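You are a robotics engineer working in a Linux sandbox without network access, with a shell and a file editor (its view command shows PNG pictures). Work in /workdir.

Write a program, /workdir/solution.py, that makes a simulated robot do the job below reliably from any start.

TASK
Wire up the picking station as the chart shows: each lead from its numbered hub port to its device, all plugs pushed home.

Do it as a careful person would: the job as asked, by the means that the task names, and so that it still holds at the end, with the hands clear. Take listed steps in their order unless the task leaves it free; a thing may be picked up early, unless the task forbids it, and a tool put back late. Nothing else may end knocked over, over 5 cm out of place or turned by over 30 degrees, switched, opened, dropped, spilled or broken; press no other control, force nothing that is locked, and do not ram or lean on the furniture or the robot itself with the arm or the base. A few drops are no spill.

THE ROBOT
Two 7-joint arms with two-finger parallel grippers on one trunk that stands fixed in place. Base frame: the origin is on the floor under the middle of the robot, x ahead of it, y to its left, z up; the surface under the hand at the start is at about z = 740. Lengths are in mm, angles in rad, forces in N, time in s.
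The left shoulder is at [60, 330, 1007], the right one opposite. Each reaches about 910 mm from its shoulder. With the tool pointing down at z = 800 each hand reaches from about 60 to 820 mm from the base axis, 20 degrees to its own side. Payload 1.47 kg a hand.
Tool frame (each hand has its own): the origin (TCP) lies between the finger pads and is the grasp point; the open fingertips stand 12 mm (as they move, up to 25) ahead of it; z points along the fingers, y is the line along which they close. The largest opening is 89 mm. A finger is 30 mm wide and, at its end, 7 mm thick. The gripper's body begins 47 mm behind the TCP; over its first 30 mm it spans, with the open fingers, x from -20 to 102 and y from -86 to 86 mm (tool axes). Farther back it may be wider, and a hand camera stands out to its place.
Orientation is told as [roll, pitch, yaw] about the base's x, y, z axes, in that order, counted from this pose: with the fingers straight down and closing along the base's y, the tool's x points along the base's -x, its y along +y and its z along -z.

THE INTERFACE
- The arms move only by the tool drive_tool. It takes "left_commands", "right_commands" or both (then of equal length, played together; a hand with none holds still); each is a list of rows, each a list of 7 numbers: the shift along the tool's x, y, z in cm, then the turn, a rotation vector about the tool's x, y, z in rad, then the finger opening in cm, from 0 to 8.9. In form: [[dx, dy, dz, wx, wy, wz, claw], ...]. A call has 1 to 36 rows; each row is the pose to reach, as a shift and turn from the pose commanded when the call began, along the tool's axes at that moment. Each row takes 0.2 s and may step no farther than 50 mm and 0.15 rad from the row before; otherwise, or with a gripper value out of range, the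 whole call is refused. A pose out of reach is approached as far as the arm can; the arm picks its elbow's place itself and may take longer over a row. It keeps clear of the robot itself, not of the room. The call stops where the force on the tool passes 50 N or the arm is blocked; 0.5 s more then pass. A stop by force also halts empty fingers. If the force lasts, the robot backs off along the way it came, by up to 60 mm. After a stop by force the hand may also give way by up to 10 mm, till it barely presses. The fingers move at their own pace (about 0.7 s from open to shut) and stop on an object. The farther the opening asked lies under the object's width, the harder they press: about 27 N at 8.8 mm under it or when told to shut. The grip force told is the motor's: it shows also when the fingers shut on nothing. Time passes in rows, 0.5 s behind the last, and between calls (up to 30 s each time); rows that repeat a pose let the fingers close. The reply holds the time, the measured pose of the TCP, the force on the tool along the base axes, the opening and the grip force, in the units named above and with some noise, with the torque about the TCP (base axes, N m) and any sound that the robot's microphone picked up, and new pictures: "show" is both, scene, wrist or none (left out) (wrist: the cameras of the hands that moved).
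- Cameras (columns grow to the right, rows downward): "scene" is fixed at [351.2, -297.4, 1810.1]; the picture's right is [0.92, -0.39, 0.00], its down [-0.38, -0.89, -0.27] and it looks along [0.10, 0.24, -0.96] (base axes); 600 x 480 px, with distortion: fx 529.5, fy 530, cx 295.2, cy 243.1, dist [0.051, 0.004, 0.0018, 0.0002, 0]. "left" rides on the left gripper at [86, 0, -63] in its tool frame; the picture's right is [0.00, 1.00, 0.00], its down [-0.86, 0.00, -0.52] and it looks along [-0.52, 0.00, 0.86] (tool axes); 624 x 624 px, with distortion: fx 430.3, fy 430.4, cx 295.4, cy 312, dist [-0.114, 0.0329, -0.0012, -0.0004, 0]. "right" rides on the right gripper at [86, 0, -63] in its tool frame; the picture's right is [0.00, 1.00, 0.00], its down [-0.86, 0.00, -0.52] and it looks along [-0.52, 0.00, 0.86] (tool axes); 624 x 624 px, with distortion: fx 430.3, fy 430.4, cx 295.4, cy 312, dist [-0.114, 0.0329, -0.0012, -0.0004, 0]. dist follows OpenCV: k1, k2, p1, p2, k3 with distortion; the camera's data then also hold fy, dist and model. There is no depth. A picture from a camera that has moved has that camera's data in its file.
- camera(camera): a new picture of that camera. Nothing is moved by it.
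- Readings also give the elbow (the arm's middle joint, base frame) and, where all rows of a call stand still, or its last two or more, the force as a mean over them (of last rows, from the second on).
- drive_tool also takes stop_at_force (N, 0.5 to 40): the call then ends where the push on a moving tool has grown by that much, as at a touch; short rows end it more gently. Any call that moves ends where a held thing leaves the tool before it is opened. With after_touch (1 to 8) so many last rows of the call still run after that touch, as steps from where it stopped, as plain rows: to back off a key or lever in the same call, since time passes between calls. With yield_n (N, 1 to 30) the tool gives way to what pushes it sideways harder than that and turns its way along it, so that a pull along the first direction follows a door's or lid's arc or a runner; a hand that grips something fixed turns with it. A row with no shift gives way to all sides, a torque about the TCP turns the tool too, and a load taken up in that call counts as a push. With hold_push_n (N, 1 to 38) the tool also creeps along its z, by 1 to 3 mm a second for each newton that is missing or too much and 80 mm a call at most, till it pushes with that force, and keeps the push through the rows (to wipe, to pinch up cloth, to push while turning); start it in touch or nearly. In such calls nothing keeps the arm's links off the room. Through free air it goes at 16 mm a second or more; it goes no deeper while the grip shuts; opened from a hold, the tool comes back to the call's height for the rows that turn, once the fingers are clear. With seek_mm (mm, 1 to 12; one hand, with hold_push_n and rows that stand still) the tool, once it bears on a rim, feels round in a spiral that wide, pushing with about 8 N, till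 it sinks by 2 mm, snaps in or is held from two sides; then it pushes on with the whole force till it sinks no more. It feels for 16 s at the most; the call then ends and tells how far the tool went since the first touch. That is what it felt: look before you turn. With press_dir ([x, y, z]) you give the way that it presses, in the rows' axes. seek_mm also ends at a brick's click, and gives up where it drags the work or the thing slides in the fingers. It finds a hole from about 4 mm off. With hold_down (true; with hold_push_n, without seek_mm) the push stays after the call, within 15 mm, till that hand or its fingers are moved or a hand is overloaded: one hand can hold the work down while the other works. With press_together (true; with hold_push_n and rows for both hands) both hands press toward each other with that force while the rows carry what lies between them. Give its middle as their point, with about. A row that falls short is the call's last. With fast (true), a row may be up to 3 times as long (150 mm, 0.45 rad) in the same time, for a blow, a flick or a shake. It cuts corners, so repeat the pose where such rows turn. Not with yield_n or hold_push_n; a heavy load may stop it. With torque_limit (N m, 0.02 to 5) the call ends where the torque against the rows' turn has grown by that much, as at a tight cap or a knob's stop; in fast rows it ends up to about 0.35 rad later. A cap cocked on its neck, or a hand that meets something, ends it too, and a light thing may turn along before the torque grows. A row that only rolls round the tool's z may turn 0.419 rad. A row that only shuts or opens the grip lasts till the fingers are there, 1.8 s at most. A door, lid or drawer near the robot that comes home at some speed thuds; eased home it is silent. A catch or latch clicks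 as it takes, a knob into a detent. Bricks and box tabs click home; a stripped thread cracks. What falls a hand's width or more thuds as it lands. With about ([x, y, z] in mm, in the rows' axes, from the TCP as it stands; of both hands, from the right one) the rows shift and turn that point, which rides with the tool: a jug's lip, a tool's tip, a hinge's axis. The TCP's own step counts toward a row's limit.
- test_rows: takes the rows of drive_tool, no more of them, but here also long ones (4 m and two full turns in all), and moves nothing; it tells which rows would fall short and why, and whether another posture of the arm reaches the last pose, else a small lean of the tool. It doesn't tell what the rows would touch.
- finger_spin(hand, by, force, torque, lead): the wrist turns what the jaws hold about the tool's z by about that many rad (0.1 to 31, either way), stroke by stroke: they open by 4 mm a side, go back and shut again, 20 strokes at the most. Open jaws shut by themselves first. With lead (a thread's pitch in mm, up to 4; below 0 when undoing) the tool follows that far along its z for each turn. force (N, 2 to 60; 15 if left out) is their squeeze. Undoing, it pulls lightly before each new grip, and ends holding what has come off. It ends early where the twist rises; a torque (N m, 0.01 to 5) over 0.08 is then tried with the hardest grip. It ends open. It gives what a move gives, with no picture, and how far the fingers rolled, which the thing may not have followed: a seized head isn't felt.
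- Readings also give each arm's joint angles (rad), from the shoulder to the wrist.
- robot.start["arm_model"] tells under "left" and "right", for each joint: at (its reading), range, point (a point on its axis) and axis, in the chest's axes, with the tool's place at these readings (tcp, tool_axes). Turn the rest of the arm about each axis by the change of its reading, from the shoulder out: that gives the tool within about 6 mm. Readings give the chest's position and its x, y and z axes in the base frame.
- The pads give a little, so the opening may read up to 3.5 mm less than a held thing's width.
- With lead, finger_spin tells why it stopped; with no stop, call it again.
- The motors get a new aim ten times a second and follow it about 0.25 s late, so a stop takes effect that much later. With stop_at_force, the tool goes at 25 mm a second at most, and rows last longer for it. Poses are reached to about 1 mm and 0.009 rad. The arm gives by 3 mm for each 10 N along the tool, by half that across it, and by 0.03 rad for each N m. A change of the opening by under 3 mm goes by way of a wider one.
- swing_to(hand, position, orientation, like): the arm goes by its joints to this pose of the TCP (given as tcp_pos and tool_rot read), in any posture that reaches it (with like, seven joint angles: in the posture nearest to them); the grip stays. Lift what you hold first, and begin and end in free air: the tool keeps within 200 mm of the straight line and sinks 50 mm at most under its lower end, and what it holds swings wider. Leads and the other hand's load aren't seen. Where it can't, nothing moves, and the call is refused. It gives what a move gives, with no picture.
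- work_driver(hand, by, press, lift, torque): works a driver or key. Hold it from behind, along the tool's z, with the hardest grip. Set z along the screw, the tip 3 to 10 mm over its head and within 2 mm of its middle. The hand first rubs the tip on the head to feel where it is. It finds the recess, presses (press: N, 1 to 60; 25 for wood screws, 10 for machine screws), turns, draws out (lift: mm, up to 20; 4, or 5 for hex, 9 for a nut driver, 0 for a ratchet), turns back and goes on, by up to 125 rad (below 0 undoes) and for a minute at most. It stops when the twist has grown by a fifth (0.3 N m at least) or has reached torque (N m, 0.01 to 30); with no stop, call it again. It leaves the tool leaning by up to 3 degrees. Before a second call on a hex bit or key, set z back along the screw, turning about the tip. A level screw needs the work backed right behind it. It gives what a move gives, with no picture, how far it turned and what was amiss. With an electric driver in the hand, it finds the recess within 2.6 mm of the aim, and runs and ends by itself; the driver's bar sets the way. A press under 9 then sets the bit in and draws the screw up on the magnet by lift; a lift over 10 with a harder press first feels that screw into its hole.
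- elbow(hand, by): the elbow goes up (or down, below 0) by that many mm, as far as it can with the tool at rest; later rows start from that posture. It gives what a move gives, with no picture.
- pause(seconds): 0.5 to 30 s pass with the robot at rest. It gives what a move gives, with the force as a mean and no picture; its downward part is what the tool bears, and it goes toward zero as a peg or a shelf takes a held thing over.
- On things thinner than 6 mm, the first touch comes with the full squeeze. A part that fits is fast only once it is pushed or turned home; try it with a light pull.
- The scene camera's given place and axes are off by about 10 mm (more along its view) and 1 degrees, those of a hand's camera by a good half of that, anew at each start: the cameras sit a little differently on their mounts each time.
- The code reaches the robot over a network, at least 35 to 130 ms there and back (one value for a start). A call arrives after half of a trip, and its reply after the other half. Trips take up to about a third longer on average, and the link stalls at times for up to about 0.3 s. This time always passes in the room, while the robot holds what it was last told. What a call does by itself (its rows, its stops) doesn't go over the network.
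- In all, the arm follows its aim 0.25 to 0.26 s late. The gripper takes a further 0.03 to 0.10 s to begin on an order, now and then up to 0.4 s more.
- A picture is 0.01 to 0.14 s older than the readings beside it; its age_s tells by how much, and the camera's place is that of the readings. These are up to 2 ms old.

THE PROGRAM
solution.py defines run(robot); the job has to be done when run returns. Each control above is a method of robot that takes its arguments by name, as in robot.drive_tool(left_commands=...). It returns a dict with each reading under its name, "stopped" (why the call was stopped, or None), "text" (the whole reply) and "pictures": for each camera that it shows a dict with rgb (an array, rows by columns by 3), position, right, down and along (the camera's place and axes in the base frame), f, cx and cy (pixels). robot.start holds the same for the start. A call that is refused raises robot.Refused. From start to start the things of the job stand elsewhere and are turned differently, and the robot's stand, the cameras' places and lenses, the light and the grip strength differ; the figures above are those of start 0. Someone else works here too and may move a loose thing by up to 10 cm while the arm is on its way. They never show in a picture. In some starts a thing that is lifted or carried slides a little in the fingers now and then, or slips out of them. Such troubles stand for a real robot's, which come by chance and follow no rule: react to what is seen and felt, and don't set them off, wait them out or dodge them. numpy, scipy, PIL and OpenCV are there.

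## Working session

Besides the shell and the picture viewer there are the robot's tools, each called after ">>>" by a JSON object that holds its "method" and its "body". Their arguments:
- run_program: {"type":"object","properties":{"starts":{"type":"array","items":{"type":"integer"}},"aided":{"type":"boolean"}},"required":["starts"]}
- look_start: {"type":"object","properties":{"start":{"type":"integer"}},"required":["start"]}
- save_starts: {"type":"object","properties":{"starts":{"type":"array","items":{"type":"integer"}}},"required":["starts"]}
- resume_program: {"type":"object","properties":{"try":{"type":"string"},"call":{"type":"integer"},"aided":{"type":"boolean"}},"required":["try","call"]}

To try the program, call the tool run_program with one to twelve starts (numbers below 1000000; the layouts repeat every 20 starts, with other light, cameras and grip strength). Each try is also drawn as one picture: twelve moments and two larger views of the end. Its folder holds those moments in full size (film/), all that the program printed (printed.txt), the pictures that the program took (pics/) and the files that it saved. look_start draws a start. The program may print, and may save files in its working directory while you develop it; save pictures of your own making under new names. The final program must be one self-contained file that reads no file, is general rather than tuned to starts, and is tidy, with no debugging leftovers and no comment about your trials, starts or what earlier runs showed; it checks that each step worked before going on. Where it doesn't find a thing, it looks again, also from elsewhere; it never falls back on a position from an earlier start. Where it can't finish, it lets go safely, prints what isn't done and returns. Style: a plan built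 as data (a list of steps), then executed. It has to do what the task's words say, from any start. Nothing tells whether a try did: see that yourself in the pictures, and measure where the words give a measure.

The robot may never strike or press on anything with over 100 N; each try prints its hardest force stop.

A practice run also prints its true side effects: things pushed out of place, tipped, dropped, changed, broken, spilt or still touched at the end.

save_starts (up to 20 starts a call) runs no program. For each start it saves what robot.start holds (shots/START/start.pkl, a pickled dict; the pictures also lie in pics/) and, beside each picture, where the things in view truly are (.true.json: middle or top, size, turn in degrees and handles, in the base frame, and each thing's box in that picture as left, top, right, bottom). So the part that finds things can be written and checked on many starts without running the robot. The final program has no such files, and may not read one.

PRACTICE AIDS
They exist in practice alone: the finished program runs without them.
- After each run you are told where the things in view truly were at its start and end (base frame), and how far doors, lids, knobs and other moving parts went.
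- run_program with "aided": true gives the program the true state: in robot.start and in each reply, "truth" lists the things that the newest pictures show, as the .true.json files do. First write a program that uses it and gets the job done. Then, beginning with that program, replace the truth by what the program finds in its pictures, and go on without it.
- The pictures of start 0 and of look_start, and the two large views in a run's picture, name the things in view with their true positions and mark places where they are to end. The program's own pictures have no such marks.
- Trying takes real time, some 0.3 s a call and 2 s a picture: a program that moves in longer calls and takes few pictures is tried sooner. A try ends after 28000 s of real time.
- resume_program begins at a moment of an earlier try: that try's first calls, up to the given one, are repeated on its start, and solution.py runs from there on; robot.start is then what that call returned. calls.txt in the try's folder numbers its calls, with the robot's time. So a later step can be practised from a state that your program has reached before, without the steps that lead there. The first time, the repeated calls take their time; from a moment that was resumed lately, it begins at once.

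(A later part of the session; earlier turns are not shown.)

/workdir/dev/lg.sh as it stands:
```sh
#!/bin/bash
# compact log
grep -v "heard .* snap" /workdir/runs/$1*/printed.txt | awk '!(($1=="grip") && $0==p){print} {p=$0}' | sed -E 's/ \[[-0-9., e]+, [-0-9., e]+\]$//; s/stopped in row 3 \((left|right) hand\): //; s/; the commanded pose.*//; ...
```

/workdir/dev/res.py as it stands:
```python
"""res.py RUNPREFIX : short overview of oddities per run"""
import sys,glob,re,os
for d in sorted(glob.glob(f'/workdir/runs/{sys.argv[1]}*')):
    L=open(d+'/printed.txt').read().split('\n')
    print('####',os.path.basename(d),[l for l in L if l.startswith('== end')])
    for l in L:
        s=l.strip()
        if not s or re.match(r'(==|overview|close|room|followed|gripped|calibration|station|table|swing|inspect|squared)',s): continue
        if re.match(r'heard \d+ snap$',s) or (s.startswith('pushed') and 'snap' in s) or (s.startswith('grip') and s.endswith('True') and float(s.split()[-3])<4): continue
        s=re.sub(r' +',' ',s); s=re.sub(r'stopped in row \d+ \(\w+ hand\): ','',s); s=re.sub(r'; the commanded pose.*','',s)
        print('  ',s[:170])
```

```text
  inspect {'HUB 6': np.float64(-0.75), 'HUB 5': np.float64(-0.75), 'HUB 4': np.float64(-0.75)} 260
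  inspect {'SIGNAL LAMP': np.float64(-1.5), 'FORCE SENSOR': np.float64(-1.5), 'WRIST CAMERA': np.float64(-1.25)} 261
== inspect () call 261 t 655.2
== inspect () call 261 t 655.2
== inspect () call 261 t 655.2
== park () call 261 t 655.2
== end () call 262 t 657.3

start 117: the program ran to its end; ended at 681 s after 259 calls; force stops 0; side effects: none; picture: runs/023_start117/film.png
truly, at the start (base frame, mm): blue lead middle [392.0, 313.0, 742.0]; blue plug middle [360.0, 196.0, 746.0], turned 175.0 degrees; blue plug middle [403.0, 193.0, 746.0], turned 175.0 degrees; red lead middle [456.0, 235.0, 742.0]; red plug middle [399.0, 126.0, 746.0], turned 168.0 degrees; red plug middle [442.0, 117.0, 746.0], turned 168.0 degrees; green lead middle [341.0, 41.0, 742.0]; green plug middle [340.0, -82.0, 746.0], turned -170.0 degrees; green plug middle [383.0, -74.0, 746.0], turned -170.0 degrees; orange lead middle [489.0, 10.0, 742.0]; orange plug middle [481.0, 130.0, 746.0], turned -7.0 degrees; orange plug middle [525.0, 125.0, 746.0], turned -7.0 degrees; white lead middle [334.0, -423.0, 742.0]; white plug middle [338.0, -300.0, 746.0], turned -12.0 degrees; white plug middle [381.0, -309.0, 746.0], turned -12.0 degrees; yellow lead middle [556.0, -372.0, 742.0]
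truly, at the end (base frame, mm): blue lead middle [500.0, 177.0, 772.0]; blue plug middle [580.0, 19.0, 785.0], turned -90.0 degrees; blue plug middle [580.0, 335.0, 785.0], turned -89.0 degrees; red lead middle [472.0, 160.0, 762.0]; red plug middle [581.0, 65.0, 785.0], turned -90.0 degrees; red plug middle [581.0, 245.0, 785.0], turned -90.0 degrees; green lead middle [471.0, 66.0, 764.0]; green plug middle [582.0, -27.0, 785.0], turned -90.0 degrees; green plug middle [582.0, 155.0, 785.0], turned -90.0 degrees; orange lead middle [468.0, -187.0, 762.0]; orange plug middle [581.0, -119.0, 785.0], turned -90.0 degrees; orange plug middle [581.0, -255.0, 785.0], turned -90.0 degrees; white lead middle [486.0, -209.0, 769.0]; white plug middle [583.0, -73.0, 785.0], turned -90.0 degrees; white plug middle [583.0, -345.0, 785.0], turned -90.0 degrees; yellow lead middle [488.0, -298.0, 762.0]
0.     0.     1.54] 1.05 2.74 True
  gripped [-0.33  0.4  -0.16  0.    0.01  0.  ] 16.9 [-0.11 -0.07  0.15]
   heard 196 snap
  pushed [ 1.1  -0.    0.2  -0.   -0.01  0.  ] [-1.1  0.7 -0.4] snap True
== make_room ('blue',) call 198 t 499.6
  room #199 gr[-211.9, -21.6, 6.5]r0.00p0.00h-82m0.17 gr[-255.0, -28.7, 6.5]r0.00p0.00h-83m0.17
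== wire ('blue', ('HUB 2', 'BIN CAMERA')) call 199 t 501.5
  overview #200 bl[-234.8, 247.0, 6.5]r0.00p0.00h-98m0.19
  close #203 bl[-234.4, 246.8, 6.5]r0.00p0.00h-95m0.13
  followed 203 {} 9.3
  grip HUB 2 left sides (-6.5, 0) 27.0 [359.84 203.03 767.56   0.     0.     1.48] 0.83 2.6 True
  gripped [-0.04  0.67 -0.16  0.    0.    0.01] 16.5 [ 0.13 -0.16 -0.08]
   heard 212 snap
  pushed [ 1.22 -0.01 -0.1  -0.   -0.01 -0.  ] [0.1 0.3 0.6] snap True
== make_room ('green',) call 214 t 542.2
  swing left [ 380.9   509.7  1081.      0.01    0.      3.14] [ 1.01 -0.96 -0.92  2.02 -0.72  1.77  0.2 ]
  room #217 
== wire ('green', ('HUB 3', 'ARM LINK')) call 217 t 551.3
  overview #218 gr[-254.8, -29.3, 6.5]r0.00p0.00h-83m0.16 gr[-211.7, -21.7, 6.5]r0.00p0.00h-82m0.17
  close #222 gr[-254.7, -31.0, 6.5]r0.00p0.00h-81m0.11 gr[-211.7, -23.4, 6.5]r0.00p0.00h-80m0.12
  followed 222 {} 15.7
  grip ARM LINK left sides (-6.5, 0) 27.0 [381.16 -67.25 767.56   0.     0.     1.75] 1.45 3.03 True
  gripped [-0.26 -0.35  0.84  0.   -0.    0.  ] 17.3 [0.05 0.06 0.2 ]
   heard 231 snap
  pushed [ 2.04 -0.02 -0.2  -0.01 -0.01  0.  ] [-15.9    3.02   6.01] snap True
  overview #235 gr[-250.8, -29.2, 6.5]r0.00p0.00h-99m0.15
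  close #238 gr[-251.6, -29.6, 6.5]r0.00p0.00h-98m0.11
  followed 240 {} 10.8
  grip HUB 3 right sides (-6.5, 0) 27.0 [343.32 -73.42 767.56   0.     0.     1.43] 1.02 2.78 True
  gripped [-0.12  0.42 -0.56  0.    0.   -0.  ] 17.4 [-0.04  0.01  0.19]
   heard 250 snap
  pushed [ 2.59  0.36  0.5   0.   -0.01  0.  ] [-2.3  0.7  0.3] snap True
== inspect () call 252 t 660.3
  inspect {'BIN CAMERA': np.float64(-0.5), 'GRIPPER DRIVE': np.float64(-0.5), 'ARM LINK': np.float64(-0.75)} 254
  inspect {'HUB 1': np.float64(0.25), 'HUB 2': np.float64(0.25), 'HUB 3': np.float64(0.0)} 255
  inspect {'HUB 6': np.float64(-1.0), 'HUB 5': np.float64(-0.75), 'HUB 4': np.float64(-0.75)} 257
  inspect {'SIGNAL LAMP': np.float64(-0.75), 'FORCE SENSOR': np.float64(-1.0), 'WRIST CAMERA': np.float64(-0.25)} 258
== inspect () call 258 t 678.9
== inspect () call 258 t 678.9
== inspect () call 258 t 678.9
== park () call 258 t 678.9
== end () call 259 t 681.0

start 118: the program ran to its end; ended at 698 s after 276 calls; force stops 0; side effects: none; picture: runs/023_start118/film.png
truly, at the start (base frame, mm): blue lead middle [360.0, 263.0, 742.0]; blue plug middle [336.0, 144.0, 746.0], turned 179.0 degrees; blue plug middle [380.0, 144.0, 746.0], turned 179.0 degrees; red lead middle [558.0, 286.0, 742.0]; red plug middle [501.0, 184.0, 746.0], turned 152.0 degrees; red plug middle [540.0, 164.0, 746.0], turned 152.0 degrees; green lead middle [356.0, -43.0, 742.0]; green plug middle [379.0, -163.0, 746.0], turned -159.0 degrees; green plug middle [420.0, -148.0, 746.0], turned -159.0 degrees; orange lead middle [460.0, -45.0, 742.0]; orange plug middle [461.0, 76.0, 746.0], turned -11.0 degrees; orange plug middle [504.0, 67.0, 746.0], turned -11.0 degrees; white lead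 middle [443.0, -513.0, 742.0]; white plug middle [381.0, -407.0, 746.0], turned 20.0 degrees; white plug middle [422.0, -392.0, 746.0], turned 20.0 degrees; yellow lead middle [453.0, -434.0, 745.0]
truly, at the end (base frame, mm): blue lead middle [500.0, 127.0, 772.0]; blue plug middle [580.0, 285.0, 785.0], turned -90.0 degrees; red lead middle [472.0, 99.0, 761.0]; red plug middle [581.0, 15.0, 785.0], turned -90.0 degrees; red plug middle [581.0, 195.0, 785.0], turned -90.0 degrees; green lead middle [471.0, 16.0, 764.0]; green plug middle [582.0, 105.0, 785.0], turned -90.0 degrees; orange lead middle [468.0, -239.0, 762.0]; orange plug middle [581.0, -304.0, 785.0], turned -90.0 degrees; white lead middle [486.0, -259.0, 769.0]; white plug middle [583.0, -395.0, 785.0], turned -90.0 degrees; yellow lead middle [488.0, -352.0, 763.0]; yellow plug middle [581.0, -485.0, 785.0], turned -90.0 degrees
l 208 t 518.4
  room #209 gr[-176.0, -46.0, 6.5]r0.00p0.00h-71m0.14 gr[-216.3, -60.9, 6.5]r0.00p0.00h-70m0.17
== wire ('blue', ('HUB 2', 'BIN CAMERA')) call 209 t 520.2
  overview #210 bl[-257.1, 243.7, 6.5]r0.00p0.00h-102m0.19
  close #213 bl[-257.1, 243.3, 6.5]r0.00p0.00h-99m0.12
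  followed 213 {} 9.2
  grip HUB 2 left sides (-6.5, 0) 27.0 [337.99 149.89 767.66   0.     0.     1.41] 0.85 2.71 True
  gripped [ 0.11 -0.19  0.94  0.01 -0.   -0.  ] 17.4 [0.17 0.02 0.07]
   heard 225 snap
  pushed [ 1.22 -0.46  0.4  -0.01 -0.01  0.  ] [-1.2  0.4 -0.5] snap True
== make_room ('green',) call 227 t 564.6
  room #228 
== wire ('green', ('HUB 3', 'ARM LINK')) call 228 t 566.4
  swing left [ 375.5   510.2  1079.8     0.      0.      3.14] [ 2.04  0.45 -2.69  2.1   0.2   1.45 -0.71]
  overview #232 gr[-175.0, -48.0, 6.5]r0.00p0.00h-71m0.18 gr[-216.0, -62.4, 6.5]r0.00p0.00h-72m0.19
  close #235 gr[-175.6, -47.7, 6.5]r0.00p0.00h-69m0.12 gr[-216.3, -63.2, 6.5]r0.00p0.00h-70m0.13
  followed 235 {} 12.5
  grip ARM LINK right sides (-6.5, 0) 27.0 [ 416.28 -141.53  767.66    0.      0.      1.94] 1.09 3.1 True
  gripped [ 0.32 -0.87 -0.76  0.    0.01 -0.  ] 16.8 [ 0.12 -0.02 -0.1 ]
   heard 247 snap
  pushed [ 1.35  0.59 -0.    0.01 -0.01 -0.  ] [-4.3 -2.9  1.7] snap True
  overview #250 gr[-212.4, -60.3, 6.5]r0.00p0.00h-93m0.16
  close #253 gr[-212.8, -60.8, 6.5]r0.00p0.00h-91m0.13
  followed 254 {} 10.7
  grip HUB 3 right sides (-6.5, 0) 27.0 [ 381.4  -154.1   767.66    0.      0.      1.56] 0.97 2.65 True
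  swing right [ 378.5  -510.5  1080.8    -0.      0.     -3.14] [-2.15  0.95  2.23  2.03 -0.71  1.76  0.19]
  gripped [ 0.6  -0.7   0.14  0.    0.    0.  ] 16.9 [ 0.33  0.16 -0.24]
   heard 266 snap
  pushed [ 1.58  0.2   0.3   0.   -0.01  0.  ] [0.1 0.1 0.2] snap True
== inspect () call 268 t 676.0
  swing right [ 376.1  -509.6  1081.      0.      0.     -3.14] [-2.18  0.93  2.24  2.04 -0.69  1.75  0.17]
  inspect {'BIN CAMERA': np.float64(-0.25), 'GRIPPER DRIVE': np.float64(0.0), 'ARM LINK': np.float64(-0.5)} 271
  inspect {'HUB 1': np.float64(-1.0), 'HUB 2': np.float64(-0.75), 'HUB 3': np.float64(-0.75)} 273
  inspect {'HUB 6': np.float64(-1.0), 'HUB 5': np.float64(-0.5), 'HUB 4': np.float64(-0.75)} 274
  inspect {'SIGNAL LAMP': np.float64(-1.25), 'FORCE SENSOR': np.float64(-1.25), 'WRIST CAMERA': np.float64(-0.75)} 275
== inspect () call 275 t 696.1
== inspect () call 275 t 696.1
== inspect () call 275 t 696.1
== park () call 275 t 696.1
== end () call 276 t 698.2
```

```bash
cd /workdir/dev; python3 res.py 023 | cut -c1-160
```

```text
#### 023_start101 ['== end () call 271 t 685.4']
   grip ARM LINK right sides (-6.5, 0) 27.0 [ 468.52 -165.2 767.64 0. 0. 1.13] 1.3 1.3 False
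   lay aside at [-228.95 -32.01 6.5 ] -0.0018718075413803803 0
#### 023_start104 ['== end () call 248 t 643.6']
   pushed [-10.77 -0.69 -1.4 -0. -0.01 -0.01] [-2.1 -0.8 -0.3] None True
   sought [ 2.53 0.31 0.6 -0.02 -0.04 -0. ] [-7.46 1.07 2.05] snap it sank and bears again, or is held from two sides
   give way [-4.3 -0.8 1.2]
#### 023_start105 ['== end () call 597 t 1361.0']
   grip SIGNAL LAMP right ends (4, 19.2) 50 [ 492.25 -303.48 767.73 0. 0.17 -3.05] 1.43 5.43 False
   pushed [-3.5 0.77 -0.19 0.01 -0. -0. ] [ 5. 0.1 -2.2] None True
   sought [-0.1 1.37 1.61 0.02 -0.07 -0.01] [-9.29 -0.43 2.53] snap it sank and bears again, or is held from two sides
   grip GRIPPER DRIVE left sides (17, 0) 23 [467.46 200.98 769.71 0. 0.17 -1.06] 29.1 33.1 False
   red lead: the fingers did not get down beside the plug
   grip GRIPPER DRIVE left sides (17, 0) 23 [467.86 202.14 769.71 0. 0.17 -1.07] 37.46 42.95 False
   red lead: the fingers did not get down beside the plug
   grip GRIPPER DRIVE left sides (17, 0) 23 [468.8 203.55 769.71 0. 0.17 -1.07] 47.94 54.89 False
   red lead: the fingers did not get down beside the plug
   grip HUB 1 left boot (-31, 0) 12 [431.43 248.6 769.79 -0.2 -0.17 1.65] 45.0 49.0 False
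   lay aside at [-127.24 262.7 6.5 ] 4.794456517194292 0
   grip GRIPPER DRIVE left boot (-31, 0) 12 [452.09 253.89 767.64 0.2 0. 2.13] 3.45 7.45 False
   lay aside at [-150.77 305.92 6.5 ] -0.0004122333144835435 0
   grip GRIPPER DRIVE right boot (-31, 0) 12 [496.14 150.07 771.27 0.2 -0.03 -0.9 ] 22.6 28.1 False
   red lead: the fingers shut to 0 mm, not on the plug's boot
   no hand gets at the red plug
   no hand gets at the red plug
   no hand gets at the red plug
   no hand gets at the red plug
   grip GRIPPER DRIVE left ends (4, -19.2) 50 [511.56 110.92 770.56 0.05 0.32 -2.87] 392.87 392.87 False
   red lead: the fingers shut to 0 mm, not on the plug's ends
   grip GRIPPER DRIVE left ends (4, -19.2) 50 [512.13 109.69 770.22 -0.04 -0.32 0.17] 335.16 335.16 False
   heard 353 pop
   grip GRIPPER DRIVE left boot (-31, 0) 12 [445.89 66.15 767.64 -0.2 0. 2.42] 14.29 14.29 False
   red lead: the fingers did not get down beside the plug
   grip GRIPPER DRIVE left sides (-6.5, 0) 27.0 [472.16 54.28 767.73 0. 0.17 2.45] 19.04 19.19 False
   lay aside at [-195.65 228.66 6.5 ] 5.59617949697305 0
   heard 378 pop
   pushed [-3.61 0.51 -1.18 -0.01 -0.02 0. ] [ 0.7 2.7 -2.7] None True
   sought [-1.71 0.31 -0.98 -0.03 -0.02 -0. ] [-7.9 2.53 -1.11] snap it sank and bears again, or is held from two sides
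   pressed again ARM LINK True [ 1.72 0.2 1.55 -0. -0. -0. ] [-0.5 0.1 1. ]
   pressed again HUB 1 False [ 1.71 -1.1 0.65 0. -0. -0.01] [0.09 0.1 0.16]
   pressed again HUB 2 False [-1.37 1.5 -0.35 0. 0. -0.01] [0.15 0.16 0.05]
   grip HUB 2 left sides (8, 0) 27.0 [432.72 93.76 767.73 0. 0.17 2.56] 2.08 2.08 False
   lay aside at [-246.61 306.44 6.5 ] 5.702612287793666 0
   blue lead: the left hand did not get to [303.25 253.41 792.88 0. 0.18 2.56]: the force on the tool changed by as much as was asked
   give way [ 3.1 -1.2 0.8]
   give way [ 4.7 -2.2 -2.4]
   heard 477 pop, thud
   grip HUB 2 left sides (8, 0) 27.0 [393.62 146.26 767.25 0. 0. 2.6 ] 1.52 1.52 False
   lay aside at [-248.93 270.71 6.5 ] 5.738515488353421 0
   pressed again ARM LINK False [-0.23 0.75 -0.25 0. 0. -0. ] [ 0.02 -0.02 -0.1 ]
   pressed again HUB 3 True [ 3.5 1.15 2.85 0.01 -0. 0. ] [-0.4 -1.8 2.4]
#### 023_start109 ['== end () call 270 t 659.6']
   pushed [-11.36 0.96 -0.7 0.01 -0.01 -0. ] [-1.9 -1.6 1.1] None True
   sought [ 2.04 0.26 1. 0.02 -0.04 -0. ] [-8.14 -1.82 2.4 ] snap it sank and bears again, or is held from two sides
   grip GRIPPER DRIVE left ends (4, -19.2) 50 [523.99 177.38 768.31 0. 0.17 2.71] 1.62 5.62 False
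#### 023_start111 ['== end () call 279 t 699.0']
   grip WRIST CAMERA left ends (4, 19.2) 50 [519.58 56.59 765.87 0. 0. 0.21] 1.44 5.44 False
   grip HUB 2 left boot (-31, 0) 12 [342.66 169.51 766.07 0. 0. 1.47] 1.76 5.76 False
   lay aside at [-243.93 139.13 6.5 ] 4.607625603334393 0
   give way [-4.3 0.1 2.4]
#### 023_start112 ['== end () call 898 t 2123.0']
   grip ARM LINK right sides (8, 0) 27.0 [ 373.34 -238.7 769.42 0. 0.32 -1.8 ] 2.52 2.52 False
   lay aside at [-236.97 -23.49 6.5 ] -0.0007261439550475497 0
   grip GRIPPER DRIVE left boot (-31, 0) 12 [464.56 217.34 768.15 0. -0.17 1.91] 25.71 29.71 False
   lay aside at [-130.29 281.63 6.5 ] 1.4992738560449526 0
   grip HUB 3 right boot (-31, 0) 12 [ 319.15 -180.6 768.15 0. 0.17 -2.3 ] 2.62 6.62 False
   green lead: the fingers did not get down beside the plug
   grip HUB 3 left boot (-31, 0) 12 [ 318.61 -180.84 768.15 0. -0.17 0.87] 5.19 9.19 False
   green lead: the fingers did not get down beside the plug
   grip HUB 3 left boot (-31, 0) 12 [ 311.45 -180.79 771.4 0.2 0.32 -2.25] 5.3 9.78 False
   green lead: the fingers did not get down beside the plug
   grip HUB 3 right boot (-31, 0) 12 [ 321.09 -177.65 766.17 0. 0. -2.24] 3.62 9.19 False
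   lay aside at [-231.89 -52.15 6.5 ] 4.045573134076945 0
   give way [-2.6 0.9 1.4]
   grip HUB 3 left sides (8, 0) 27.0 [483.72 62.97 771.67 0.2 -0.17 -1.88] 3.88 9.38 False
   lay aside at [-148.96 69.51 6.5 ] 1.265746947772924 0
   green lead: the left hand did not get to [398.36 -19.4 797.65 0. -0.17 -1.88]: the force on the tool changed by as much as was asked
   give way [3. 0.8 0.6]
   grip HUB 3 right sides (-6.5, 0) 22 [478.47 31.23 770. 0.2 0. -2.06] 17.22 18.79 True
   green lead: the right hand did not get to [505.65 -76.88 840.17 0. 0. 3.14]: the force on the tool changed by as much as was asked
   grip HUB 3 left sides (-6.5, 0) 22 [473.85 20.78 771.12 0.35 0.03 -2.27] 9.13 11.37 True
   green lead: the left hand did not get to [504.45 -76.88 840.17 0. 0. 3.14]: the force on the tool changed by as much as was asked
   grip HUB 3 left sides (-6.5, 0) 27.0 [476.21 11.45 769.55 -0.2 0. 0.76] 37.17 39.0 True
   heard 378 pop
   green lead: the left hand did not get to [507.5 -76.88 840.17 0. -0. -0. ]: the force on the tool changed by as much as was asked
   grip HUB 3 left sides (-6.5, 0) 22 [478.49 8.33 770.47 0. 0. 0.74] 56.63 59.67 True
   heard 408 pop
   green lead: the left hand did not get to [505.71 -76.88 840.17 0. -0. -0. ]: the force on the tool changed by as much as was asked
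   pressed again BIN CAMERA False [-0.47 0.59 -0.47 -0. -0. -0.01] [ 0. -0.01 0.09]
   pressed again ARM LINK True [ 3.21 0.19 0.73 -0. -0.01 0. ] [-1.6 0.4 1. ]
   pressed again HUB 1 False [ 0.92 0.29 -0.27 -0. 0. -0. ] [ 0.03 0. -0.11]
   pressed again HUB 2 True [ 4.96 0.29 -0.17 0.01 -0.02 0. ] [-1.2 0.6 -0.5]
   grip BIN CAMERA left boot (-31, 0) 12 [502.69 235.4 787.75 -0.35 0.33 0.42] 9.07 13.07 False
   ! 465 ['the held thing left the tool
   blue lead: the fingers shut to 0 mm, not on the plug's boot
   grip BIN CAMERA left boot (-31, 0) 12 [502.07 231.05 787.53 -0.35 0.33 0.36] 10.95 16.36 False
   blue lead: the fingers shut to 0 mm, not on the plug's boot
   grip BIN CAMERA left boot (-31, 0) 12 [499.71 232.35 784.96 -0.2 0.29 0.24] 8.22 14.56 False
   blue lead: the fingers shut to 0 mm, not on the plug's boot
   grip BIN CAMERA left sides (-6.5, 0) 22 [512.61 234.84 777.93 0. 0.07 -3.01] 62.31 63.64 True
   pushed [-8.99 -0.31 -1.28 -0. -0.01 0. ] [-1.1 0.2 0.3] None True
   sought [ 0.31 0.19 4.02 -0.01 -0.06 0. ] [-8.87 -0.49 0.89] snap it sank and bears again, or is held from two sides
   grip HUB 3 left sides (8, 0) 27.0 [487.61 16.46 769.55 -0.2 0. 0.62] 17.86 17.86 False
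   green lead: the fingers did not get down beside the plug
   grip HUB 3 left sides (8, 0) 27.0 [487.91 15.55 769.55 -0.2 0. 0.64] 19.54 21.04 False
   green lead: the fingers did not get down beside the plug
   grip HUB 3 left sides (8, 0) 27.0 [491.62 13.64 770.22 -0.2 0.05 0.55] 12.4 15.16 False
   lay aside at [-167.58 74.69 6.5 ] 0.5528114499873388 0
   green lead: the left hand did not get to [383.68 -20.47 794.33 0. -0. 0.55]: the force on the tool changed by as much as was asked
   give way [4.2 1.2 0.8]
   heard 556 pop
   grip HUB 3 right sides (17, 0) 23 [481.02 8.65 769.42 0. 0.32 -2.49] 15.85 15.85 False
   lay aside at [-180.38 42.59 6.5 ] 0.652691871057689 0
   green lead: the right hand did not get to [371.62 -50.89 796.5 0. 0.33 -2.49]: the force on the tool changed by as much as was asked
   give way [ 2.7 1.9 -1.7]
   tug 156 left [-136.1 11.54 25.6 ] [-222.94 193.37 39.6 ] 2.056143727421351
   pinched [ 0.24 0.71 0.73 0. 0.01 -0. ] 3.6 [ 0.01 0.37 -0.03]
   tugged [ 13.45 -27.28 1.33 0. 0. -0. ] 3.6 [ 1.6 -2.6 -0.7]
   give way [ 2.1 -2.6 0.6]
   heard 611 pop, pop, pop
   grip HUB 3 left sides (8, 0) 27.0 [426.69 157.89 771.93 0.35 -0.03 1.29] 3.38 7.38 False
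   lay aside at [-122.87 397.81 6.5 ] -1.5007261439550474 0
   pressed again ARM LINK False [ 0.26 0.06 -1.27 0. -0. -0. ] [ 0.19 0.05 -0.14]
   pressed again HUB 2 False [ 1.56 0.36 1.63 0. 0. -0. ] [ 0.05 -0.08 -0.13]
   pressed again HUB 5 False [-1.24 0.36 0.43 0. 0. 0. ] [0.14 0.26 0.07]
   pressed again WRIST CAMERA False [-0.85 -1.14 -1.37 0. -0.01 -0. ] [-0.28 0.08 0.12]
   grip WRIST CAMERA right sides (-6.5, 0) 22 [ 450.7 -284.11 774.07 0. 0.4 -2.5 ] 2.87 6.87 False
   lay aside at [-231.28 -233.52 6.5 ] 3.7811029290799834 0
   grip WRIST CAMERA right sides (-6.5, 0) 27.0 [ 322.71 -326.57 770.37 0. -0.1 -2.66] 1.54 7.04 False
   lay aside at [-228.56 -271.24 6.5 ] 3.6256955726649824 0
   grip WRIST CAMERA right sides (8, 0) 27.0 [ 317.05 -361.03 767.67 0. 0. 0.53] 1.11 8.11 False
   lay aside at [-229.71 -257.66 6.5 ] 3.6711695919734226 0
   grip WRIST CAMERA right sides (-6.5, 0) 27.0 [ 321.85 -349.81 767.67 0. 0. -2.64] 1.12 9.62 False
   lay aside at [-237.5 -263.61 6.5 ] 3.643784760593386 0
   grip WRIST CAMERA right sides (-6.5, 0) 27.0 [ 318.15 -350.09 767.67 0. 0. -2.63] 1.11 11.11 False
   lay aside at [-241.16 -263.97 6.5 ] 3.656324374524682 0
   grip WRIST CAMERA right sides (-6.5, 0) 27.0 [ 318.36 -346.4 767.67 0. 0. -2.67] 1.11 12.61 False
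   lay aside at [-231.09 -280. 6.5 ] 3.6086849384340494 0
   grip HUB 2 right boot (-31, 0) 12 [411.56 2.39 768.06 -0.2 0. 2.73] 3.64 7.64 False
   lay aside at [-242.26 103.26 6.5 ] 5.866987249667325 0
   pressed again BIN CAMERA True [ 1.38 -0.41 0.53 -0. -0.01 -0. ] [0.2 0.9 0.6]
#### 023_start114 ['== end () call 240 t 615.4']
#### 023_start116 ['== end () call 262 t 657.3']
   pushed [-3.77 -0.27 -1.78 0.01 -0.01 0.01] [ 0. 2.4 -1.5] None True
   sought [ 3.83 1.23 0.82 0.01 -0.06 -0.02] [-8.21 1.09 1. ] snap it sank and bears again, or is held from two sides
   grip HUB 5 right sides (-6.5, 0) 22 [503.05 -54.14 769.83 -0.2 0. -1.95] 4.07 5.69 True
   give way [-4.9 2.1 2.6]
#### 023_start117 ['== end () call 259 t 681.0']
   grip SIGNAL LAMP right ends (4, 19.2) 50 [ 538.94 -251.36 768.04 0. 0.17 -2.94] 1.61 5.61 False
   grip BIN CAMERA left sides (-6.5, 0) 27.0 [403.31 199.05 770.36 0. 0. 1.5 ] 4.11 5.59 True
#### 023_start118 ['== end () call 276 t 698.2']
   grip FORCE SENSOR right sides (8, 0) 27.0 [ 420.06 -386.78 767.66 0. 0. -1.23] 1.66 1.66 False
   lay aside at [-211.49 -173.92 6.5 ] 1.91592501117569 0
```

```bash
cd /workdir/dev; ./lg.sh 023_start105 160 | grep -v "gripped\|inspect\|calibration\|swing" | sed -n '/wire (.blue., (.BIN/,$p' | head -150
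```

```text
== wire ('blue', ('BIN CAMERA',)) call 160 t 377.6
 overview #162 bl[-185.2, 162.5]h-100m0.14 bl[-228.0, 167.9]h-104m0.14
 close #165 bl[-185.1, 163.9]h-97m0.12 bl[-228.0, 169.1]h-101m0.13
 followed 165 {'red': [178]} 18.3
 grip BIN CAMERA left sides (-6.5, 0) 27.0 [361.41 119.8 767.25 0. 0. 1.45] 0.97 2.29 True
 pushed [-0.63 0.94 -0.1 0.01 -0. 0. ] [-2.8 -0.1 0.5] snap True
== make_room ('red',) call 177 t 422.9
 room #178 bl[-227.9, 168.1]h-103m0.16 gr[-234.2, -55.2]h-91m0.14 gr[-202.9, -54.5]h-98m0.16
== wire ('red', ('HUB 1', 'GRIPPER DRIVE')) call 178 t 424.8
 overview #179 re[-88.8, 268.8]h-61m0.20 re[-110.2, 270.8]h-84m0.20
 close #182 re[-88.6, 269.9]h-61m0.15 re[-110.5, 272.2]h-84m0.16
 followed 182 {'blue': [129, 333]} 15.7
 grip GRIPPER DRIVE left sides (17, 0) 23 [467.46 200.98 769.71 0. 0.17 -1.06] 29.1 33.1 False
red lead: the fingers did not get down beside the plug
 overview #192 re[-109.3, 270.8]h-85m0.21 re[-87.7, 269.8]h-62m0.22
 close #195 re[-88.0, 271.2]h-61m0.15 re[-109.7, 272.3]h-85m0.18
 followed 195 {'blue': [127, 340]} 15.6
 grip GRIPPER DRIVE left sides (17, 0) 23 [467.86 202.14 769.71 0. 0.17 -1.07] 37.46 42.95 False
red lead: the fingers did not get down beside the plug
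 overview #203 re[-107.7, 270.7]h-85m0.21 re[-86.4, 271.2]h-62m0.21
 close #206 re[-86.9, 272.6]h-62m0.15 re[-108.6, 272.4]h-85m0.16
 followed 206 {'blue': [124, 340]} 15.9
 grip GRIPPER DRIVE left sides (17, 0) 23 [468.8 203.55 769.71 0. 0.17 -1.07] 47.94 54.89 False
red lead: the fingers did not get down beside the plug
 overview #216 re[-84.2, 273.2]h-61m0.16 re[-106.9, 270.8]h-86m0.19
 close #219 re[-84.4, 274.3]h-61m0.14 re[-107.2, 272.7]h-85m0.17
 followed 219 {'blue': [120, 337]} 15.7
 grip HUB 1 left boot (-31, 0) 12 [431.43 248.6 769.79 -0.2 -0.17 1.65] 45.0 49.0 False
 lay aside at [-127.24 262.7 6.5 ] 4.794456517194292 0
 overview #236 re[-80.4, 274.7]h-59m0.11 re[-112.5, 264.4]h-88m0.15
 close #239 re[-80.8, 275.9]h-58m0.11 re[-112.8, 265.6]h-86m0.11
 followed 239 {'blue': [124, 340]} 15.9
 grip GRIPPER DRIVE left boot (-31, 0) 12 [452.09 253.89 767.64 0.2 0. 2.13] 3.45 7.45 False
 lay aside at [-150.77 305.92 6.5 ] -0.0004122333144835435 0
 overview #254 re[-125.2, 280.7]h-17m0.09 re[-89.4, 268.7]h-62m0.14
 close #257 re[-124.9, 280.9]h-17m0.11 re[-89.0, 269.1]h-62m0.15
 followed 257 {'blue': [129, 322]} 17.9
 grip HUB 1 left sides (-6.5, 0) 27.0 [414.65 232.29 767.25 0. 0. 2.84] 1.21 2.77 True
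 pushed [-0.62 0.53 -0.2 -0.01 -0.01 0. ] [-0.5 1.7 -0.4] snap True
 overview #270 re[-27.4, 176.9]h-52m0.12
 close #273 re[-27.1, 178.8, 8.2]r0.04p0.14h-52m0.09
 followed 273 {'blue': [148, 181, 201]} 24.1
 grip GRIPPER DRIVE right boot (-31, 0) 12 [496.14 150.07 771.27 0.2 -0.03 -0.9 ] 22.6 28.1 False
red lead: the fingers shut to 0 mm, not on the plug's boot
 overview #287 re[-25.3, 178.0]h-55m0.10
 close #290 re[-25.5, 179.3]h-55m0.11
 followed 290 {'blue': [170, 189, 221]} 20.9
no hand gets at the red plug
== wire ('red', ('HUB 1', 'GRIPPER DRIVE')) call 291 t 661.9
 overview #292 re[-25.5, 178.3]h-55m0.11
 close #295 re[-25.7, 179.3]h-55m0.09
 followed 295 {'blue': [149, 181, 199]} 19.8
no hand gets at the red plug
== make_room ('blue',) call 297 t 677.9
 room #298 re[-25.3, 177.9]h-56m0.12 gr[-234.4, -55.0]h-92m0.14 gr[-202.7, -53.8]h-99m0.15
 close #301 re[-25.6, 179.1]h-55m0.10
no hand gets at the red plug
== make_room ('blue',) call 302 t 689.4
 room #303 re[-25.2, 178.2]h-56m0.12 gr[-202.7, -53.6]h-98m0.13 gr[-234.0, -54.1]h-91m0.15
 close #306 re[-25.6, 179.2]h-55m0.09
no hand gets at the red plug
== wire ('blue', ('HUB 2', 'BIN CAMERA')) call 307 t 701.3
 overview #308 bl[-228.0, 168.6]h-102m0.14
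 close #311 bl[-227.9, 170.0]h-100m0.12
 followed 312 {} 18.3
 grip HUB 2 left sides (-6.5, 0) 27.0 [318.95 125.48 767.25 0. 0. 1.39] 0.85 2.48 True
 pushed [-0.9 0.9 0.1 -0. -0. 0. ] [-0.6 0.2 -0.3] snap True
== make_room ('green',) call 325 t 750.3
 room #326 re[-7.9, 171.2]h-70m0.27
 close #329 re[-9.3, 171.6, 8.8]r-1.56p0.03h-75m0.18
 grip GRIPPER DRIVE left ends (4, -19.2) 50 [511.56 110.92 770.56 0.05 0.32 -2.87] 392.87 392.87 False
red lead: the fingers shut to 0 mm, not on the plug's ends
 room #341 re[-6.7, 168.1]h-76m0.25 re[-5.4, 185.9]h-102m0.50
 close #344 re[-7.9, 168.2, 8.6]r1.57p0.04h-80m0.14
 grip GRIPPER DRIVE left ends (4, -19.2) 50 [512.13 109.69 770.22 -0.04 -0.32 0.17] 335.16 335.16 False
 heard 353 pop
 room #358 re[-73.7, 99.5]h-42m0.22 re[-21.4, 167.0]h-75m0.35
 close #361 re[-73.6, 99.8]h-41m0.17
 grip GRIPPER DRIVE left boot (-31, 0) 12 [445.89 66.15 767.64 -0.2 0. 2.42] 14.29 14.29 False
red lead: the fingers did not get down beside the plug
 room #368 re[-65.5, 98.3]h-40m0.09 re[-19.7, 166.8]h-76m0.34
 close #371 re[-65.6, 98.7]h-39m0.18
 grip GRIPPER DRIVE left sides (-6.5, 0) 27.0 [472.16 54.28 767.73 0. 0.17 2.45] 19.04 19.19 False
 lay aside at [-195.65 228.66 6.5 ] 5.59617949697305 0
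 heard 378 pop
== wire ('green', ('HUB 3', 'ARM LINK')) call 383 t 870.2
 overview #386 gr[-201.2, -50.2]h-99m0.14 gr[-232.7, -51.2]h-92m0.19
 close #389 gr[-200.1, -51.0]h-96m0.10 gr[-231.8, -52.2]h-89m0.11
 followed 389 {} 14.0
 grip ARM LINK left sides (-6.5, 0) 22 [350.69 -95.9 768.63 0.2 0. 1.46] 2.57 4.0 True
 pushed [-3.61 0.51 -1.18 -0.01 -0.02 0. ] [ 0.7 2.7 -2.7] None True
 sought [-1.71 0.31 -0.98 -0.03 -0.02 -0. ] [-7.9 2.53 -1.11] snap it sank and bears again, or is held from two sides
 overview #407 gr[-230.6, -50.3]h-101m0.19
 close #410 gr[-230.1, -51.6]h-99m0.14
 followed 412 {} 15.3
 grip HUB 3 right sides (-6.5, 0) 27.0 [316.45 -95.74 767.25 0. 0. 1.41] 0.9 2.52 True
 pushed [-0.26 1.09 0.4 0. -0.01 0.01] [-0.4 0.9 -0.5] snap True
 pressed again ARM LINK True [ 1.72 0.2 1.55 -0. -0. -0. ] [-0.5 0.1 1. ]
 pressed again HUB 1 False [ 1.71 -1.1 0.65 0. -0. -0.01] [0.09 0.1 0.16]
 pressed again HUB 2 False [-1.37 1.5 -0.35 0. 0. -0.01] [0.15 0.16 0.05]
== wire ('blue', ('BIN CAMERA',)) call 457 t 1047.8
== make_room ('red',) call 457 t 1047.8
 room #459 bl[-115.9, 145.5]h-35m0.15
 close #462 bl[-116.5, 146.5]h-33m0.11
 grip HUB 2 left sides (8, 0) 27.0 [432.72 93.76 767.73 0. 0.17 2.56] 2.08 2.08 False
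 lay aside at [-246.61 306.44 6.5 ] 5.702612287793666 0
blue lead: the left hand did not get to [303.25 253.41 792.88 0. 0.18 2.56]: stopped in row 9 (left hand): the force on the tool changed by as much as was asked
 give way [ 3.1 -1.2 0.8]
 give way [ 4.7 -2.2 -2.4]
 heard 477 pop, thud
 room #480 bl[-158.3, 199.9]h-29m0.19
 close #483 re[-228.4, 182.0]h-73m0.15 bl[-158.9, 200.7]h-31m0.12
 grip HUB 2 left sides (8, 0) 27.0 [393.62 146.26 767.25 0. 0. 2.6 ] 1.52 1.52 False
 lay aside at [-248.93 270.71 6.5 ] 5.738515488353421 0
 room #497 bl[-282.6, 240.1]h-79m0.20
== wire ('red', ('HUB 1', 'GRIPPER DRIVE')) call 497 t 1122.0
 overview #498 re[-64.3, 241.2]h-53m0.09 re[-229.5, 182.4]h-71m0.20
 close #501 re[-64.7, 242.1]h-52m0.11
 followed 501 {} 20.2
 grip GRIPPER DRIVE left sides (-6.5, 0) 27.0 [474.78 199.76 767.73 0. 0.17 2.23] 1.47 2.81 True
 pushed [-0.42 0.6 -0. 0. -0. 0. ] [-0.9 0.5 0.1] snap True
 overview #514 re[-224.9, 188.6]h-71m0.15
 close #517 re[-224.6, 189.7]h-71m0.11 bl[-286.0, 234.3]h-84m0.14
 followed 517 {} 40.0
 grip HUB 1 left sides (-6.5, 0) 27.0 [318.95 145.38 770.05 0. 0. 1.91] 0.95 2.5 True
 pushed [ 0.1 0.66 0.2 -0.01 -0.01 -0. ] [-2.1 1.9 2.8] snap True
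== make_room ('blue',) call 528 t 1190.9
 room #529 
== wire ('blue', ('HUB 2', 'BIN CAMERA')) call 529 t 1192.6
 overview #530 bl[-304.0, 210.7]h-99m0.14
 close #533 bl[-303.4, 212.2]h-96m0.12
 followed 534 {'red': [285]} 17.6
 grip HUB 2 left sides (-6.5, 0) 27.0 [242.97 168.41 767.25 0. 0. 1.47] 1.23 2.87 True
 pushed [-0.09 0.14 -0.7 -0.01 -0.01 0. ] [-0.7 -0.1 -0.5] snap True
 pressed again ARM LINK False [-0.23 0.75 -0.25 0. 0. -0. ] [ 0.02 -0.02 -0.1 ]
 pressed again HUB 3 True [ 3.5 1.15 2.85 0.01 -0. 0. ] [-0.4 -1.8 2.4]
== make_room ('green',) call 567 t 1279.4
 room #569 
== wire ('green', ('HUB 3', 'ARM LINK')) call 569 t 1285.3
 overview #571 
 overview #574 gr[-241.9, 273.2]h89m0.15
 close #577 gr[-240.8, 273.5]h87m0.13
 followed 578 {} 10.4
 grip ARM LINK left sides (-6.5, 0) 27.0 [304.56 216.57 767.25 0. 0. -1.62] 0.65 2.07 True
 pushed [-2.4 0.75 0.3 0. -0.01 -0. ] [-1.7 -0.8 -0.1] snap True
== park () call 596 t 1358.2
== end () call 597 t 1361.0
```

```bash
cd /workdir/dev; python3 tr.py pics 023_start105 470 162 179 181 236 254 270 308 326 386 430 459 498; grep -n "over 50\|passes\|54" /workdir/runs/023_start105/printed.txt | grep '!' ; grep -n "50 N" /workdir/runs/023_start105/trace.txt | cut -c1-500
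```

```text
(no output)
```

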